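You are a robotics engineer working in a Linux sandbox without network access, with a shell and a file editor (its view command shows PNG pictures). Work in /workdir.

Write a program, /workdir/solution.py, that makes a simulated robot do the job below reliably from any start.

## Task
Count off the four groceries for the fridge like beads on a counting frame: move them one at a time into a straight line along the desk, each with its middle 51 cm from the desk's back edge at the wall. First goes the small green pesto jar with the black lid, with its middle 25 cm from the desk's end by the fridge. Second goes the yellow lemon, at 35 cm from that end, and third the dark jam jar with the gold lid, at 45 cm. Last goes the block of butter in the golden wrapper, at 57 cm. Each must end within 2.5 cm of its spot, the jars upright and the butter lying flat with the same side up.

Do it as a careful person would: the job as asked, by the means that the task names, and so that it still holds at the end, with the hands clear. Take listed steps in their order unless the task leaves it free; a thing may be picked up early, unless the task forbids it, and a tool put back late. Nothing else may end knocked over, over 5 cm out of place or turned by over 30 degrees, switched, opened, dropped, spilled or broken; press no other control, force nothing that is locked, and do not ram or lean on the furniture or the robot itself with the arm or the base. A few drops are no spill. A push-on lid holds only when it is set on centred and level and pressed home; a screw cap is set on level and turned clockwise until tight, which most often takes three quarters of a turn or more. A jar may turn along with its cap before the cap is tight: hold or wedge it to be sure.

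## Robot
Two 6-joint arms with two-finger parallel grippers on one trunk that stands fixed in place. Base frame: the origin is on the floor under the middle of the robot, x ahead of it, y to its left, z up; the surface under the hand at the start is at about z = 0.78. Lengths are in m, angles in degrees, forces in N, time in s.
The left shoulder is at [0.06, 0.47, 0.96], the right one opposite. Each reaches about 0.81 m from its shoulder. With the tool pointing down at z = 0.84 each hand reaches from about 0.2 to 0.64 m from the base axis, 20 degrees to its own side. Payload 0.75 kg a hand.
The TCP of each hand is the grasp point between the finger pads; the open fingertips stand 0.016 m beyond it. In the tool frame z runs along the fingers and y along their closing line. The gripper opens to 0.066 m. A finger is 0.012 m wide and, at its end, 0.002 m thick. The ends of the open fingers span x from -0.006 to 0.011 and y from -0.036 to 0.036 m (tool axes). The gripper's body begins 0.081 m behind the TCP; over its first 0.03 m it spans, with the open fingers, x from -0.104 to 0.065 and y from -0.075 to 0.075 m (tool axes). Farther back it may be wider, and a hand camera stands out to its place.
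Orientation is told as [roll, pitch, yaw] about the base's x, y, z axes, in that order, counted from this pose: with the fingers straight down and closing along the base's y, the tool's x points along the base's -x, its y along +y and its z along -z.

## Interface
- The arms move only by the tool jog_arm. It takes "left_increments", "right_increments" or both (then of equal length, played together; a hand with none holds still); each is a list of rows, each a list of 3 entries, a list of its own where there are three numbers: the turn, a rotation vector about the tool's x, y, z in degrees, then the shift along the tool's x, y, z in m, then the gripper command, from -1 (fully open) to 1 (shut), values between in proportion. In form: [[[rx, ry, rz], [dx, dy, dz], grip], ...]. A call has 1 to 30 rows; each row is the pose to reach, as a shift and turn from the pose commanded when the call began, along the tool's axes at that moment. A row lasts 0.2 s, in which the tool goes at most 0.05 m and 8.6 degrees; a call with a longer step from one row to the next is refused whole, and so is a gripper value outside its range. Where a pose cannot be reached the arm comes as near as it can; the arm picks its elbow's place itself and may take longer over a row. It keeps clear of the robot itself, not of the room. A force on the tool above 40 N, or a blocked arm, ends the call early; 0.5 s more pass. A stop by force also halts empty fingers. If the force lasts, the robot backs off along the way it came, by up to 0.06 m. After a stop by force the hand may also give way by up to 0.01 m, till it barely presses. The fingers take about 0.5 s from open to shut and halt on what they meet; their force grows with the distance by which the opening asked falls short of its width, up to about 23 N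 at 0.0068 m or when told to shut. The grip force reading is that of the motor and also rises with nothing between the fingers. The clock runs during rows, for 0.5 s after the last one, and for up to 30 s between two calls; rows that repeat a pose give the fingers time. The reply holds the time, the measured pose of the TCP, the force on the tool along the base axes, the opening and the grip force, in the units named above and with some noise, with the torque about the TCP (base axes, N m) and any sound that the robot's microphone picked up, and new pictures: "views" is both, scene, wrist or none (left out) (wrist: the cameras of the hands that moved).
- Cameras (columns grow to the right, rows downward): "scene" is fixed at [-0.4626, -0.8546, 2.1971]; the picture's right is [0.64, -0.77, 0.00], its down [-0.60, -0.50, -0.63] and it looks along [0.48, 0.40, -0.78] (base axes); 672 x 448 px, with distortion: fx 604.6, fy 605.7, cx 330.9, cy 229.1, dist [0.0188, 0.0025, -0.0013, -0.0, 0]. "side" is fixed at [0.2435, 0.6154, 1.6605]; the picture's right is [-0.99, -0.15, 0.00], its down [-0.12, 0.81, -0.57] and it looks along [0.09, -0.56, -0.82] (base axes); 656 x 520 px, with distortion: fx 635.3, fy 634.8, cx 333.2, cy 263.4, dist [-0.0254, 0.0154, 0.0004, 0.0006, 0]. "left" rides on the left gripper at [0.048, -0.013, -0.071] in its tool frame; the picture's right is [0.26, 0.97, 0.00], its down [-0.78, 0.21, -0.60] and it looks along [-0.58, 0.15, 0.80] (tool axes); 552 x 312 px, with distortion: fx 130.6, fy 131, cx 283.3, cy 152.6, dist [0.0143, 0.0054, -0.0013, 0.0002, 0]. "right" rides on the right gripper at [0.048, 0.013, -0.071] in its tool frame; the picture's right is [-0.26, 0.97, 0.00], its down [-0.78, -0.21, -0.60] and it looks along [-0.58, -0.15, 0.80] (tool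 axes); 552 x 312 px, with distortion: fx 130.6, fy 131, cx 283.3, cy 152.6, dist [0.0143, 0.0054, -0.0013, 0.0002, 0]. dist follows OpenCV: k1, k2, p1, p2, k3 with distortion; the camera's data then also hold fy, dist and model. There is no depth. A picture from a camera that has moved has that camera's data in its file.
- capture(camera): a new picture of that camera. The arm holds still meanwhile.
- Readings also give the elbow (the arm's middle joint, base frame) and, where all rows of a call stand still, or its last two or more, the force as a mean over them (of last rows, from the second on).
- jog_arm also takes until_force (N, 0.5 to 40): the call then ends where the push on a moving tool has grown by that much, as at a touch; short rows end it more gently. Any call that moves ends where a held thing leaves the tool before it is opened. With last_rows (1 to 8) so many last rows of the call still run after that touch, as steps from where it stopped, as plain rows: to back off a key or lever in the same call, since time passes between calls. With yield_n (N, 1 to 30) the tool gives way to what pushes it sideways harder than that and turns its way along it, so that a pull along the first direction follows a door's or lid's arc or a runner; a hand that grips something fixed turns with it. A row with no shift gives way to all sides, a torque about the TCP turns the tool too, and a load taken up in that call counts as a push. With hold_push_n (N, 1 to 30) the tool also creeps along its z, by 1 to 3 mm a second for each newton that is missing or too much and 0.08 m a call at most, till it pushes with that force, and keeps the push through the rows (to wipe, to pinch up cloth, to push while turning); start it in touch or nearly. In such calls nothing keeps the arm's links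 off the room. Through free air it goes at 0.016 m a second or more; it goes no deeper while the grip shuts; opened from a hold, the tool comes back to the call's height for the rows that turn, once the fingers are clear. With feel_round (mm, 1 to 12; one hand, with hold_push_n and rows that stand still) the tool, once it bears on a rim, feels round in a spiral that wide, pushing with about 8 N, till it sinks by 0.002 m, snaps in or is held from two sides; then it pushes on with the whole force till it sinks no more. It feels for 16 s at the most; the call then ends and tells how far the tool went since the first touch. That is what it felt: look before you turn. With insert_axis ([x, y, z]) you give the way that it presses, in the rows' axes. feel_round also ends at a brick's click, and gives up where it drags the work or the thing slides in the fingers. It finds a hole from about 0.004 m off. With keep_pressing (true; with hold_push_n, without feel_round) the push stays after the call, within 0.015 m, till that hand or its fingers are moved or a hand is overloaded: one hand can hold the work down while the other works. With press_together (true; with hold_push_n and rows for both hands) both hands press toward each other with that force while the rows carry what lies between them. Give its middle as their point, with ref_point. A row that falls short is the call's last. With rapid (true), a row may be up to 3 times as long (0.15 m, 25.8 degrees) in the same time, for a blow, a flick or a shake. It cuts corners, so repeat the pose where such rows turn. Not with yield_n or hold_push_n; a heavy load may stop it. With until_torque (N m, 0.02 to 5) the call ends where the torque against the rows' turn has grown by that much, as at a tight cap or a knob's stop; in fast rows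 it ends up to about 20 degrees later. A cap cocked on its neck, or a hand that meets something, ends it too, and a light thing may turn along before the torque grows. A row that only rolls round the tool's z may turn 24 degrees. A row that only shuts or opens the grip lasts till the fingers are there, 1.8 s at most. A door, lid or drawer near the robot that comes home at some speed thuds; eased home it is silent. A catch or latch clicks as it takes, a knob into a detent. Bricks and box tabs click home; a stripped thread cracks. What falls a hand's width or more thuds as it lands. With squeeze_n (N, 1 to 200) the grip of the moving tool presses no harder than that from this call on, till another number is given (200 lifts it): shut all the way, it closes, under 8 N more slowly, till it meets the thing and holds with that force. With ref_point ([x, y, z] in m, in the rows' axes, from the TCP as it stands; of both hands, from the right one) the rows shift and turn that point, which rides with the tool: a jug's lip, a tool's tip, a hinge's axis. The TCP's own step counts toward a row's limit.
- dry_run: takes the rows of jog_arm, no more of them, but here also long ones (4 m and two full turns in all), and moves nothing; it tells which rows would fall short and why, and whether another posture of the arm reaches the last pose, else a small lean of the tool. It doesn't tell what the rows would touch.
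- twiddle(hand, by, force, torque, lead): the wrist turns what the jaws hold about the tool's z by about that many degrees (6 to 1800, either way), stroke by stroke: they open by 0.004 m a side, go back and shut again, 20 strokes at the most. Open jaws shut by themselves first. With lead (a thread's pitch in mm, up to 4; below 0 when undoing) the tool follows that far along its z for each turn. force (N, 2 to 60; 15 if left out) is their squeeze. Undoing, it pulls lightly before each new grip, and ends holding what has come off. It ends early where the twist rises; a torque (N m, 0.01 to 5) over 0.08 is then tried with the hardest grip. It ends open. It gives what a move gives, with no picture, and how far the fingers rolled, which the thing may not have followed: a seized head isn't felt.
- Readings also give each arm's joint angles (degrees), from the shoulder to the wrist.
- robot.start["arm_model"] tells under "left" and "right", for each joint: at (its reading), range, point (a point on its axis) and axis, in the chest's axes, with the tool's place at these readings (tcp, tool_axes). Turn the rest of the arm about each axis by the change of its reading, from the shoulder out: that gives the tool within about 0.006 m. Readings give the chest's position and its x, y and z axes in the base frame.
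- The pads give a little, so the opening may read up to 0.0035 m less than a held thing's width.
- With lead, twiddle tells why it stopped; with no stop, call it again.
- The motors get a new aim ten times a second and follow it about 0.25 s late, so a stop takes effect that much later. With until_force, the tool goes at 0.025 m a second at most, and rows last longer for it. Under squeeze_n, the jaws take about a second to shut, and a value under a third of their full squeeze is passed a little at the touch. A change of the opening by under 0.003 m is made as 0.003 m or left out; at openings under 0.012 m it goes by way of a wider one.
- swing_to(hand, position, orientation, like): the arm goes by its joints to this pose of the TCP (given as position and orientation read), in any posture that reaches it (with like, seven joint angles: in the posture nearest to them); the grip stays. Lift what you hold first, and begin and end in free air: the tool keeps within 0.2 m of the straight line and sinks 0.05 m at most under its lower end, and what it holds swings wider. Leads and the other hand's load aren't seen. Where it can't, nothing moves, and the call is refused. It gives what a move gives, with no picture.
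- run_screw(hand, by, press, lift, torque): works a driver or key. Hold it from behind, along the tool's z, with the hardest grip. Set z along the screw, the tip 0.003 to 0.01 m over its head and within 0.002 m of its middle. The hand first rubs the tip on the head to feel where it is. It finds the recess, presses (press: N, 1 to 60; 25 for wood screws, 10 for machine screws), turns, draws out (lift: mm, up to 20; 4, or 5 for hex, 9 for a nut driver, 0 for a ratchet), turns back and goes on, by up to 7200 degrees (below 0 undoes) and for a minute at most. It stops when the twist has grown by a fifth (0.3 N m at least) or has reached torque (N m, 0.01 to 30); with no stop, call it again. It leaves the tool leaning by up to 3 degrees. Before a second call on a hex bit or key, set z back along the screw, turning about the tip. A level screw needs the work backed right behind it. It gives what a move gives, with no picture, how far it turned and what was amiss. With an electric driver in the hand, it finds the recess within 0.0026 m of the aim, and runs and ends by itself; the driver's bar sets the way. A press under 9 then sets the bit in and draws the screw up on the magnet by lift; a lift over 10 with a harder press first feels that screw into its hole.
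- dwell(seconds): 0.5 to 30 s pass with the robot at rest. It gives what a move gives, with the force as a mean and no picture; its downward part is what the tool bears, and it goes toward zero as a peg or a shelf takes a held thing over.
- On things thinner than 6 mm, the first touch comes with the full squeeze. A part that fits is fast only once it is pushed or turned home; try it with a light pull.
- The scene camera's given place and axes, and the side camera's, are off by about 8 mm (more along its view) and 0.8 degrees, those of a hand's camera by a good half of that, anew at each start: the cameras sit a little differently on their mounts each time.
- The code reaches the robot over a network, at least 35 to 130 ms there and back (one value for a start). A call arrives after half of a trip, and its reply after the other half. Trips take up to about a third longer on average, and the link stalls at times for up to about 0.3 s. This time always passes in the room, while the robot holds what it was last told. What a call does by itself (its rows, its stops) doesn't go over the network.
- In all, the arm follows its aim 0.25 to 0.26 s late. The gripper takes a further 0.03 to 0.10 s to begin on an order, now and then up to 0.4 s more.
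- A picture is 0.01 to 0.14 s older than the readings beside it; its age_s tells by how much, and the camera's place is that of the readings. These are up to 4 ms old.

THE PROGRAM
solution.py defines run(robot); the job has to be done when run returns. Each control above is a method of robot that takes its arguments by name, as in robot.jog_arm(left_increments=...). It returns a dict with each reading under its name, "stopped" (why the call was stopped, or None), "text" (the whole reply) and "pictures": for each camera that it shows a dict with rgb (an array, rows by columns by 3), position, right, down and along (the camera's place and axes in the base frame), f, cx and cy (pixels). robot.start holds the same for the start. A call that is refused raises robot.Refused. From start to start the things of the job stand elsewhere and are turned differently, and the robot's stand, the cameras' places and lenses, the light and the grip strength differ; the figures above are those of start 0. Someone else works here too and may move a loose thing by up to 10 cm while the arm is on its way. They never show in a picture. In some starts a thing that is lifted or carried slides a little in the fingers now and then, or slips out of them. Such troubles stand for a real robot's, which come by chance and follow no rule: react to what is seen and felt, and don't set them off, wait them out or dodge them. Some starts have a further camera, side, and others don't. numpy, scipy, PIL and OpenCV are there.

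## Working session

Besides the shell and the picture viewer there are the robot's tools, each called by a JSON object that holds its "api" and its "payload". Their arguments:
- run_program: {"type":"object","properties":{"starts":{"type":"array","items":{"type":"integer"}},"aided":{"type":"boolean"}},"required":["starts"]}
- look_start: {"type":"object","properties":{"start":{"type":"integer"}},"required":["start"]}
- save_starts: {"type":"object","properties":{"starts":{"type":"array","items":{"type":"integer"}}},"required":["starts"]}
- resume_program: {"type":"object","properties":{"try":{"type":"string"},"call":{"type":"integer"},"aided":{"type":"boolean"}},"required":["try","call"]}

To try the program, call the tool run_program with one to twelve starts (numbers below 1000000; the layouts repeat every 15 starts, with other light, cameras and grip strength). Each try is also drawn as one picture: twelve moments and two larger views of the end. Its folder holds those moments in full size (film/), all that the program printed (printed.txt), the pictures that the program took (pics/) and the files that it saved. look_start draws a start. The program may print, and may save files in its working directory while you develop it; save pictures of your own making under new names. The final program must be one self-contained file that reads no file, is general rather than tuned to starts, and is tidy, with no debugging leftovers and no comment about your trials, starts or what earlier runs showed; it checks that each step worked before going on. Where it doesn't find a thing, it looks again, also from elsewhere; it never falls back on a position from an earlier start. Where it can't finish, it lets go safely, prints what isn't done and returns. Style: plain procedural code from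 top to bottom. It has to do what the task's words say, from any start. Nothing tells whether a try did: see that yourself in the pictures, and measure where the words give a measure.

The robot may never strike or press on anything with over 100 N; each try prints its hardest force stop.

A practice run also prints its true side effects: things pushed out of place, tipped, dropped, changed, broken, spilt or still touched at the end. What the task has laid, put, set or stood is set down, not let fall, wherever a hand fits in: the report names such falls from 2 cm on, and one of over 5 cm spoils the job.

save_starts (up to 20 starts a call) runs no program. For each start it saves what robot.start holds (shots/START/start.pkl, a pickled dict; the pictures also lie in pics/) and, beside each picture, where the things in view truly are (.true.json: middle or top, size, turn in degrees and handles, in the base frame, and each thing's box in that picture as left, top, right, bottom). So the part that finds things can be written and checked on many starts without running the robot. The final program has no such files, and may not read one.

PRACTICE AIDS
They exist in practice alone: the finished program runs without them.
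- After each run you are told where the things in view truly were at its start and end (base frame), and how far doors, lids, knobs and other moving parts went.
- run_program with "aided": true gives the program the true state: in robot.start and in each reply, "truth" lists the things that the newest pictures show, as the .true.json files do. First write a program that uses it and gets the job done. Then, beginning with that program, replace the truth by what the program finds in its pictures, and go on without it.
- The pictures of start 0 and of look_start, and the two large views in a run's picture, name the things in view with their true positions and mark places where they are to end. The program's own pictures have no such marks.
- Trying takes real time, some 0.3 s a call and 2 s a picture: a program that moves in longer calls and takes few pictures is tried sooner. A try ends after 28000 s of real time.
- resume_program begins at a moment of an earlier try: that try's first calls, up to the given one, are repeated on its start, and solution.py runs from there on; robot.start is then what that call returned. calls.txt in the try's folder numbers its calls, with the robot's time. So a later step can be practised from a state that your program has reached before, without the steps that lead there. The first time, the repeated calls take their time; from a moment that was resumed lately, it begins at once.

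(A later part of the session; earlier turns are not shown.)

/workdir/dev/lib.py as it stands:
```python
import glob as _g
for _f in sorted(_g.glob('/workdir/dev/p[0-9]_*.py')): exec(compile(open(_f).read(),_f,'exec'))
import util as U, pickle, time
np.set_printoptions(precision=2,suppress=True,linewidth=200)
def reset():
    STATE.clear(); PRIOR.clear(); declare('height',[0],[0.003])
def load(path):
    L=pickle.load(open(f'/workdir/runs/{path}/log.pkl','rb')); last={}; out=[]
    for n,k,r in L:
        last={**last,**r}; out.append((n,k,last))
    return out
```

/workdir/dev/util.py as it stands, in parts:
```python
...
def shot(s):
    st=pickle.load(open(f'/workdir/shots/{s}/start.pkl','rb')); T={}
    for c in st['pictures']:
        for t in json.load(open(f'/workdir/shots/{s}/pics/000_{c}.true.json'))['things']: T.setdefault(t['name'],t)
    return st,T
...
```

View /workdir/start0/pics/000_side.png

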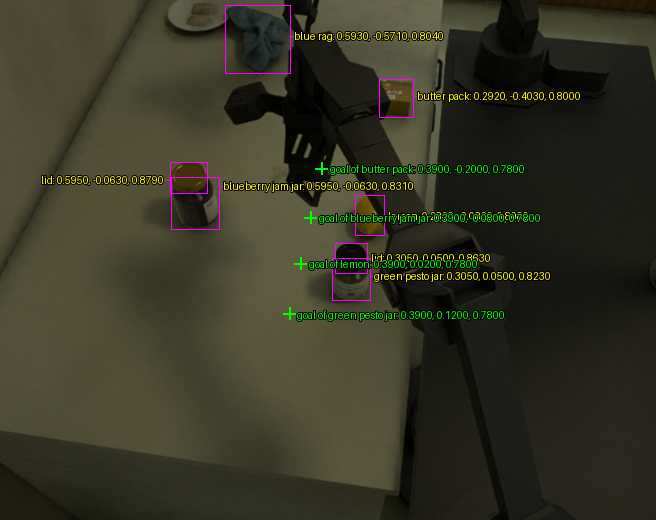

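```bash
cd /workdir/dev; cat ev3.py; cat ../mont.py; python -c "
from lib import *
for s in range(15):
    st,T=U.shot(s); cx,cy,_=T['desk top fridge end']['top']
    print(s,'side' in st['pictures'],(round(cx-.15,3),round(cy+.16,3)),*[np.round(T[n]['centre'][:2],3).tolist() for n in ['green pesto jar','lemon','blueberry jam jar','butter pack']], np.round(st['left_position'],2),np.round(st['right_position'],2))
print(T)
"; python ev1.py
```

```text
from ev1 import *
import collections
RES=collections.defaultdict(list); OUT=[]
for s in (1,2,3,4,7,8,11,13):
    L,V,ms,T=survey(s); cx,cy,_=T['desk top fridge end']['top']
    for n in SHAPE: STATE[n][:2]=T[TN[n]]['centre'][:2]
    STATE['desk'][:]=[cx+.36,cy+.41,0]; STATE['height'][0]=0
    for i in range(13,len(L)):
        for c in L[i][2]['pictures']:
            v=make_view(L[i][2],c); V.append(v)
            for n in SHAPE:
                sc,pose=search(v,n,STATE[n],.05,.003)
                m=fit_thing(v,n,pose) if sc>.4 else None
                if m:
                    if np.cos(m['pose'][2]-STATE[n][2])<0: m['points']=m['points']*[-1,-1,1]
                    ms.append(m)
            ms+=[m for m in (fit_desk_edge(v,a,STATE['desk'],.12) for a in (0,1)) if m]
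    for n in SHAPE: declare(n,STATE[n],[.0004,.0004,.001 if n in ROUND else .1])
    n0=len(ms); ms=adjust(ms,[n for n in STATE if n not in('desk','height')]); print('dropped',n0-len(ms),'of',n0)
    for m in ms:
        v=m['view']; c=v['camera']; d=np.linalg.norm(placed(v,m['name'],m['points']).mean(0)-camera_pose(v)[0])
        kind='fixed' if c not in HANDS else ('near' if d<.17 else 'far')
        RES[m['name']+str(m.get('axis','')),kind].append((np.median(misfit(m)),np.median(abs(misfit(m)))))
    if s in (1,7):
      for v in V:
        if 'error' in v:
            k=sum(m['view'] is v for m in ms); e=STATE[v['error']]
            if k>=3: print('   ',v['camera'].ljust(5),v['tcp'],k,(e[:3]*1e3).round(1),np.degrees(e[3:]).round(1),'tool',np.degrees(e[3:]@v['tool']).round(1))
    OUT+=[STATE[v['error']] for v in V if 'error' in v and sum(m['view'] is v for m in ms)>=3]
for k in sorted(RES): a=np.array(RES[k]); print(k,len(a),'model-outside px',a[:,0].mean().round(2),a[:,0].std().round(2),'abs',a[:,1].mean().round(2))
OUT=np.array(OUT); print(OUT.mean(0)*1e3,OUT.std(0)*1e3)
ims=[]
for m in ms:
    v=m['view']; d=np.linalg.norm(placed(v,m['name'],m['points']).mean(0)-camera_pose(v)[0])
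    if m['name'] in SHAPE and d<.17:
        p=[r['pictures'][v['camera']] for _,_,r in L if v['camera'] in r['pictures'] and np.allclose(r[v['camera']+'_position'],v['tcp'])][0]
        im=U.bgr(p,3); c=m['edges'].mean(0)
        for e,n,r in zip(m['edges'],m['normals'],misfit(m)):
            U.draw(im,np.array([e,e+n*r*5]),(0,0,255),3); cv2.circle(im,tuple(((e+.5)*3).astype(int)),1,(0,255,0),-1)
        ims.append(cv2.getRectSubPix(im,(440,440),tuple(c*3)))
cv2.imwrite('../viz/a.png',U.mont(ims,4))
import cv2,sys,numpy as np
def mont(ims,cols):
    h=max(i.shape[0] for i in ims); w=max(i.shape[1] for i in ims)
    rows=(len(ims)+cols-1)//cols
    o=np.zeros((rows*h,cols*w,3),np.uint8)
    for k,i in enumerate(ims):
        r,c=divmod(k,cols); o[r*h:r*h+i.shape[0],c*w:c*w+i.shape[1]]=i
    return o
def gam(i,g=0.6): return (255*(i/255.)**g).astype(np.uint8)
if __name__=='__main__':
    for cam in ['scene','side','left','right']:
        for b in range(0,20,6):
            ims=[]
            for s in range(b,min(b+6,20)):
                i=cv2.imread(f'shots/{s}/pics/000_{cam}.png')
                if i is None: continue
                i=gam(i); cv2.putText(i,str(s),(5,20),0,0.7,(0,0,255),2); ims.append(i)
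            cv2.imwrite(f'viz/{cam}_{b}.png',mont(ims,3))
0 True (0.39, 0.12) [0.305, 0.05] [0.286, -0.086] [0.595, -0.063] [0.292, -0.403] [0.35 0.03 1.02] [ 0.43 -0.32  1.02]
1 True (0.39, 0.17) [0.299, 0.068] [0.221, -0.151] [0.518, -0.22] [0.332, -0.262] [0.34 0.09 1.03] [ 0.34 -0.24  1.07]
2 True (0.39, 0.07) [0.367, -0.125] [0.232, -0.156] [0.501, -0.238] [0.267, -0.318] [ 0.29 -0.02  0.99] [ 0.35 -0.42  1.1 ]
3 True (0.39, 0.12) [0.276, 0.017] [0.412, -0.152] [0.54, -0.135] [0.423, -0.293] [0.35 0.08 1.02] [ 0.35 -0.23  1.03]
4 True (0.39, 0.07) [0.299, -0.079] [0.219, -0.148] [0.442, -0.218] [0.268, -0.416] [0.35 0.01 0.98] [ 0.37 -0.39  1.02]
5 True (0.44, 0.17) [0.321, 0.029] [0.359, -0.165] [0.456, -0.094] [0.377, -0.316] [0.28 0.08 1.06] [ 0.35 -0.24  1.06]
6 True (0.39, 0.17) [0.274, 0.035] [0.242, -0.122] [0.481, -0.181] [0.267, -0.352] [0.35 0.05 0.99] [ 0.43 -0.36  1.04]
7 True (0.39, 0.07) [0.318, 0.058] [0.352, -0.167] [0.454, -0.27] [0.32, -0.351] [ 0.35 -0.    0.99] [ 0.37 -0.38  1.09]
8 True (0.39, 0.12) [0.324, 0.059] [0.331, -0.05] [0.617, -0.156] [0.392, -0.345] [0.35 0.05 1.02] [ 0.31 -0.17  1.08]
9 True (0.39, 0.12) [0.327, -0.02] [0.33, -0.131] [0.478, -0.086] [0.301, -0.289] [0.35 0.06 1.02] [ 0.39 -0.28  1.03]
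10 True (0.44, 0.12) [0.418, -0.073] [0.428, -0.218] [0.606, -0.212] [0.376, -0.312] [0.35 0.07 0.99] [ 0.38 -0.26  1.02]
11 True (0.44, 0.07) [0.461, -0.077] [0.459, -0.207] [0.602, -0.279] [0.414, -0.374] [0.35 0.02 0.99] [ 0.34 -0.34  1.05]
12 True (0.44, 0.17) [0.372, 0.163] [0.307, -0.025] [0.426, -0.11] [0.355, -0.293] [0.33 0.13 1.03] [ 0.31 -0.18  1.09]
13 True (0.44, 0.17) [0.43, 0.014] [0.357, -0.122] [0.62, -0.123] [0.283, -0.201] [0.33 0.13 0.99] [ 0.35 -0.22  1.07]
14 True (0.39, 0.17) [0.292, 0.063] [0.282, -0.06] [0.484, -0.162] [0.249, -0.32] [0.28 0.07 1.07] [ 0.44 -0.32  1.04]
{'green pesto jar': {'name': 'green pesto jar', 'centre': [0.292, 0.063, 0.823], 'size': [0.06, 0.06, 0.086], 'yaw': 44.0, 'tilt': 0, 'foot_top_z': [0.78, 0.866], 'box': [166, 214, 203, 257]}, 'desk top fridge end': {'name': 'desk top fridge end', 'top': [0.54, 0.01, 0.78], 'size': [0.74, 0.66], 'yaw': -90.0}, 'lemon': {'name': 'lemon', 'centre': [0.282, -0.06, 0.808], 'corners': [[0.311, -0.067, 0.81], [0.282, -0.014, 0.809], [0.254, -0.058, 0.806], [0.282, -0.099, 0.808]], 'top_z': 0.837, 'box': [168, 258, 205, 299]}, 'blueberry jam jar': {'name': 'blueberry jam jar', 'centre': [0.484, -0.162, 0.831], 'size': [0.072, 0.072, 0.103], 'yaw': 70.0, 'tilt': 0, 'foot_top_z': [0.78, 0.883], 'box': [298, 263, 344, 319]}, 'butter pack': {'name': 'butter pack', 'centre': [0.249, -0.32, 0.8], 'size': [0.1, 0.062, 0.04], 'yaw': 0.0, 'tilt': 0, 'foot_top_z': [0.78, 0.82], 'box': [140, 372, 225, 446]}, 'lid': {'name': 'lid', 'centre': [0.292, 0.063, 0.863], 'size': [0.051, 0.051, 0.013], 'yaw': 44.0, 'tilt': 0, 'foot_top_z': [0.856, 0.869], 'box': [166, 200, 195, 222]}, 'blue rag': {'name': 'blue rag', 'centre': [0.593, -0.521, 0.804], 'corners': [[0.685, -0.583, 0.81], [0.567, -0.412, 0.783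], [0.544, -0.462, 0.794], [0.617, -0.614, 0.794]], 'top_z': 0.852, 'own_corners': [[0.584, -0.484, 0.783], [0.534, -0.586, 0.783], [0.665, -0.565, 0.786], [0.567, -0.412, 0.783]], 'lies_open': 0.31, 'box': [435, 401, 558, 459]}, 'wide desk drawer': {'name': 'wide desk drawer', 'centre': [0.402, 0.024, 0.67], 'handles': [[0.18, 0.024, 0.698]], 'moves': 'slides', 'axis': [-1.0, 0.0, 0.0], 'now': 0.0, 'shut_open': [0.0, 0.34], 'box': [129, 288, 135, 328]}}
1 goal [-6.68  4.73] yaw -0.21 h -1.2 [-3.  2.] [-4.  2.] [-3. -1.] [-5. -0.] [9, 6, 8, 6, 27] 4s
2 goal [-4.65  1.22] yaw -0.16 h -2.9 [-1. -2.] [-2. -1.] [-0. -3.] [-3. -3.] [11, 9, 10, 8, 28] 5s
3 goal [-3.04  2.51] yaw 0.35 h 0.6 [1. 1.] [2. 2.] [0. 2.] [2. 1.] [7, 13, 8, 8, 24] 6s
4 goal [-2.6   6.05] yaw -0.01 h -1.9 [0. 2.] [-0.  3.] [1. 1.] [-1.  2.] [8, 8, 10, 9, 28] 5s
7 goal [-3.63  6.34] yaw 0.12 h -1.9 [0. 5.] [1. 4.] [2. 3.] [0. 3.] [9, 12, 11, 10, 26] 5s
8 goal [-2.91  5.68] yaw 0.02 h -1.6 [-0.  3.] [-0.  2.] [1. 1.] [-0.  0.] [9, 9, 8, 8, 26] 5s
11 goal [-5.54  2.25] yaw 0.18 h -1.2 [1. 0.] [1. 1.] [2. 1.] [1. 0.] [8, 12, 10, 9, 23] 6s
13 goal [-5.71  5.03] yaw -0.39 h -1.9 [-1.  1.] [-2.  3.] [-2.  0.] [-3.  3.] [11, 11, 8, 6, 28] 5s
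1 goal [-4.68  6.38] yaw -0.19 h -2.7 [-2.  4.] [-4.  3.] [-1.  0.] [-4.  0.] [6, 4, 5, 4, 19] 3s
2 goal [-6.57 -0.29] yaw -0.30 h -3.0 [ 0. -3.] [-0. -2.] [ 1. -4.] [-2. -4.] [7, 5, 6, 4, 20] 3s
3 goal [-0.07  3.89] yaw 0.42 h -1.2 [1. 1.] [3. 1.] [5. 3.] [4. 0.] [3, 9, 4, 5, 16] 4s
4 goal [-3.08  4.48] yaw 0.16 h -1.8 [1. 2.] [1. 3.] [4. 1.] [2. 1.] [6, 4, 6, 5, 20] 3s
7 goal [-7.7   8.26] yaw -0.11 h -2.3 [0. 6.] [0. 5.] [1. 4.] [-1.  3.] [6, 8, 7, 7, 18] 4s
8 goal [-0.78  3.98] yaw -0.17 h -2.2 [3. 1.] [2. 1.] [ 3. -1.] [ 2. -1.] [6, 5, 4, 6, 18] 4s
11 goal [-1.37  2.38] yaw 0.21 h -1.7 [ 2. -1.] [3. 1.] [4. 1.] [ 2. -1.] [6, 9, 7, 5, 20] 5s
13 goal [-1.99  2.6 ] yaw -0.41 h -2.2 [-0.  1.] [-1.  2.] [-0.  0.] [-2.  2.] [7, 7, 4, 3, 21] 3s
```

```bash
cd /workdir/dev; python -c "
from lib import *
st,T=U.shot(1)
import pprint; pprint.pprint(st['arm_model']['right'],width=200); print([k for k in st]); 
L=load('004_start1'); print(L[-3][2]['text'][:1500])
for n,k,r in L[13:]:
    h='left' if 'left_increments' in k else 'right'
    print(h, np.round(r[h+'_position'],3), r[h+'_orientation'], r[h+'_joint angles'])
"
```

```text
{'at': [39.12, 1.44, 0.0, 86.07, 0.13, 93.05, 39.09],
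 'axis': [[0.0, 0.0, 1.0], [-0.631, 0.7758, 0.0], [0.0, 0.0, 0.0], [-0.631, 0.7758, 0.0], [0.7751, 0.6304, 0.0433], [-0.6311, 0.7757, 0.0023], [-0.0092, -0.0045, -0.9999]],
 'point': [[0.06, -0.47, -0.0481], [0.06, -0.47, 0.0], [0.06, -0.47, 0.0], [0.112, -0.4277, 0.2984], [0.2671, -0.3016, 0.3071], [0.3446, -0.2386, 0.3114], [0.3436, -0.239, 0.2067]],
 'range': [[-175.0, 175.0], [-104.0, 70.0], [0.0, 0.0], [2.0, 178.0], [-175.0, 175.0], [-105.0, 126.0], [-175.0, 175.0]],
 'slides': [False, False, False, False, False, False, False],
 'tcp': [0.3428, -0.2394, 0.1117],
 'tool_axes': [[-1.0, 0.0001, 0.0084], [0.0001, 1.0, -0.0045], [-0.0084, -0.0045, -1.0]]}
['stopped', 'text', 't', 'left_position', 'left_orientation', 'left_wrist_force', 'left_ft_torque', 'left_grip_width', 'left_finger_force', 'left_joint angles', 'left_elbow', 'right_position', 'right_orientation', 'right_wrist_force', 'right_ft_torque', 'right_grip_width', 'right_finger_force', 'right_joint angles', 'right_elbow', 'chest position', 'chest axes', 'pictures', 'arm_model']
t: 52.3
left_position: [0.2986, 0.421, 1.0992]
left_orientation: [-0.8, 0.1, -9.9]
left_wrist_force: [2.6, -2.1, 0.2]
left_ft_torque: [-0.02, 0.01, 0.02]
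left_grip_width: 0.066
left_finger_force: 0.0
left_joint angles: [11.0, -21.3, 0.0, 104.1, 0.8, 97.4, 1.1]
left_elbow: [0.0071, 0.4801, 1.2611]
right_position: [0.3353, -0.2592, 0.8489]
right_orientation: [0.6, -0.6, 0.0]
right_wrist_force: [1.7, 1.3, 6.2]
right_ft_torque: [-0.32, 0.29, 0.03]
right_grip_width: 0.066
right_finger_force: 0.0
right_joint angles: [37.4, 10.9, 0.0, 119.4, 0.1, 48.8, 37.3]
right_elbow: [0.152, -0.4, 1.2429]
right joints allow a turn about the tool's z of: [130.0, -210.0]
chest position: [0.0002, -0.0, 0.96]
chest axes: [[1.0, 0.0, 0.0], [0.0, 1.0, 0.0], [0.0, 0.0, 1.0]]
left [0.3  0.07 0.99] [-0.1, -0.7, -58.8] [59.0, 21.2, 0.0, 73.8, 0.1, 84.4, 0.1]
left [0.3  0.07 0.93] [-0.1, -1.0, -59.0] [59.1, 24.1, 0.0, 81.9, 0.1, 73.1, 0.0]
left [0.3  0.07 0.9 ] [-0.1, -1.1, -59.1] [59.1, 25.7, 0.0, 84.5, 0.1, 68.8, 0.0]
left [0.3  0.07 0.98] [-0.1, 1.4, -59.1] [59.1, 23.1, 0.0, 72.1, 0.1, 86.2, 0.0]
left [0.3  0.42 1.1 ] [-0.8, 0.3, -9.9] [11.1, -20.9, 0.0, 104.1, 0.8, 97.2, 1.2]
right [ 0.22 -0.15  0.96] [-0.3, 0.1, 89.5] [63.2, 2.2, 0.0, 107.2, -0.4, 70.6, -26.2]
right [ 0.22 -0.15  0.89] [-0.6, -0.3, 89.8] [63.3, 8.0, 0.0, 113.2, -0.5, 58.3, -26.2]
right [ 0.22 -0.15  0.87] [-0.6, -0.3, 89.9] [63.3, 10.9, 0.0, 115.1, -0.6, 53.5, -26.3]
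right [ 0.22 -0.15  0.96] [0.2, 1.6, 89.9] [63.3, 3.5, 0.0, 105.6, -0.6, 72.4, -26.5]
right [ 0.3 -0.6  1.1] [0.8, -0.2, -19.6] [-29.1, -16.5, 0.0, 100.2, 0.9, 96.3, -9.4]
right [ 0.52 -0.22  1.01] [0.3, -0.1, 28.4] [28.5, 36.0, 0.0, 46.2, 0.3, 97.8, 0.1]
right [ 0.52 -0.22  0.94] [0.2, -0.3, 28.4] [28.6, 35.8, 0.0, 59.7, 0.3, 84.2, 0.1]
right [ 0.52 -0.22  0.92] [0.2, -0.4, 28.4] [28.6, 36.5, 0.0, 63.2, 0.2, 79.9, 0.1]
right [ 0.52 -0.22  1.01] [0.2, 0.3, 28.5] [28.6, 36.8, 0.0, 44.2, 0.2, 99.3, 0.1]
right [ 0.3  -0.6   1.09] [1.0, 1.2, -20.1] [-29.0, -15.0, 0.0, 100.1, 0.8, 96.2, -8.9]
right [ 0.33 -0.26  0.94] [0.1, -0.2, 0.0] [37.3, 0.7, 0.0, 112.4, 0.0, 66.7, 37.3]
right [ 0.34 -0.26  0.88] [0.6, -0.6, 0.0] [37.4, 7.7, 0.0, 117.8, 0.1, 53.6, 37.3]
right [ 0.34 -0.26  0.85] [0.6, -0.6, 0.0] [37.4, 10.9, 0.0, 119.4, 0.1, 48.8, 37.3]
right [ 0.33 -0.26  0.94] [-0.6, 0.8, -0.1] [37.3, 1.7, 0.0, 111.2, 0.1, 68.2, 37.3]
right [ 0.3 -0.6  1.1] [1.0, -0.2, -19.9] [-29.3, -16.3, 0.0, 99.9, 1.0, 96.4, -9.3]
```

```bash
cd /workdir; cat > dev/exp3.py <<'E'
import numpy as np
from scipy.spatial.transform import Rotation as Rot
R0=np.diag([-1.,1,-1])
def pose(r,h): return np.array(r[h+'_position']), Rot.from_euler('xyz',r[h+'_orientation'],degrees=True).as_matrix()@R0
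def run(robot):
    h='right'; p0,Ra=pose(robot.start,h)
    for yaw in (90,75):
      for lean in (0,10,20,30):
        for x in (.219,.232,.245,.26):
            R=Rot.from_euler('ZYX',[yaw,0,-lean],degrees=True).as_matrix()@R0
            if R[0,2]>0: R=Rot.from_euler('ZYX',[yaw,0,lean],degrees=True).as_matrix()@R0
            c=np.array([x,-.15,.8085]); w=Rot.from_matrix(Ra.T@R).as_rotvec(degrees=True)
            rows=[[list(w),list(Ra.T@(c-d*R[:,2]-p0)),-1] for d in (.1,.05,.03,.02,.008)]
            r=robot.dry_run(right_increments=rows)
            print(yaw,lean,x,{k:v for k,v in r.items() if k!='text'} if (lean==0 and x<.22) else '',r['text'][:400])
E
cp dev/exp3.py solution.py
```

```text
(no output)
```

{"api": "run_program", "payload": {"starts": [1], "aided": true}}

```text
start 1: the program ran to its end; ended at 2 s after 32 calls; force stops 0; side effects: none; picture: runs/005_start1/film.png
truly, at the start (base frame, m): green pesto jar middle [0.299, 0.068, 0.823], turned -166.0 degrees; desk top fridge end top [0.54, 0.01, 0.78], turned -90.0 degrees; lemon middle [0.221, -0.151, 0.808]; blueberry jam jar middle [0.518, -0.22, 0.831], turned 85.0 degrees; butter pack middle [0.332, -0.262, 0.8], turned 0.0 degrees; lid middle [0.299, 0.068, 0.863], turned -166.0 degrees; lid middle [0.518, -0.22, 0.879], turned 85.0 degrees
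truly, at the end (base frame, m): green pesto jar middle [0.299, 0.068, 0.823], turned -166.0 degrees; desk top fridge end top [0.54, 0.01, 0.78], turned -90.0 degrees; lemon middle [0.221, -0.151, 0.808]; blueberry jam jar middle [0.518, -0.22, 0.831], turned 85.0 degrees; butter pack middle [0.332, -0.262, 0.8], turned 0.0 degrees; lid middle [0.299, 0.068, 0.863], turned -166.0 degrees; lid middle [0.518, -0.22, 0.879], turned 85.0 degrees
is in reach
90 0 0.26  every row is in reach
90 10 0.219  every row is in reach
90 10 0.232  every row is in reach
90 10 0.245  every row is in reach
90 10 0.26  every row is in reach
90 20 0.219  every row is in reach
90 20 0.232  every row is in reach
90 20 0.245  every row is in reach
90 20 0.26  every row is in reach
90 30 0.219  every row is in reach
90 30 0.232  every row is in reach
90 30 0.245  every row is in reach
90 30 0.26  every row is in reach
75 0 0.219 {'stopped': None, 'right hand would fall short': "row 5 (row 5: the arm would meet the robot's body; short by 0.012 m and 0.0 degrees; no clear posture reaches the last pose from here; it does with the tool turned by [-7.0, 13.0, 0.0] degrees about the base axes)", 'truth': [{'name': 'green pesto jar', 'centre': [0.299, 0.068, 0.823], 'size': [0.06, 0.06, 0.086], 'yaw': -166.0, 'tilt': 0, 'foot_top_z': [0.78, 0.866]}, {'name': 'desk top fridge end', 'top': [0.54, 0.01, 0.78], 'size': [0.74, 0.66], 'yaw': -90.0}, {'name': 'lemon', 'centre': [0.221, -0.151, 0.808], 'corners': [[0.25, -0.158, 0.81], [0.221, -0.105, 0.809], [0.193, -0.149, 0.806], [0.221, -0.19, 0.808]], 'top_z': 0.837}, {'name': 'blueberry jam jar', 'centre': [0.518, -0.22, 0.831], 'size': [0.072, 0.072, 0.103], 'yaw': 85.0, 'tilt': 0, 'foot_top_z': [0.78, 0.883]}, {'name': 'butter pack', 'centre': [0.332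, -0.262, 0.8], 'size': [0.1, 0.062, 0.04], 'yaw': 0.0, 'tilt': 0, 'foot_top_z': [0.78, 0.82]}, {'name': 'lid', 'centre': [0.299, 0.068, 0.863], 'size': [0.051, 0.051, 0.013], 'yaw': -166.0, 'tilt': 0, 'foot_top_z': [0.856, 0.869]}, {'name': 'lid', 'centre': [0.518, -0.22, 0.879], 'size': [0.061, 0.061, 0.014], 'yaw': 85.0, 'tilt': 0, 'foot_top_z': [0.872, 0.886]}], 'pictures': {}} right hand would fall short: row 5 (row 5: the arm would meet the robot's body; short by 0.012 m and 0.0 degrees; no clear posture reaches the last pose from here; it does with the tool turned by [-7.0, 13.0, 0.0] degrees about the base axes)
75 0 0.232  every row is in reach
75 0 0.245  every row is in reach
75 0 0.26  every row is in reach
75 10 0.219  every row is in reach
75 10 0.232  every row is in reach
75 10 0.245  every row is in reach
75 10 0.26  every row is in reach
75 20 0.219  every row is in reach
75 20 0.232  every row is in reach
75 20 0.245  every row is in reach
75 20 0.26  every row is in reach
75 30 0.219  every row is in reach
75 30 0.232  every row is in reach
75 30 0.245  every row is in reach
75 30 0.26  every row is in reach
```

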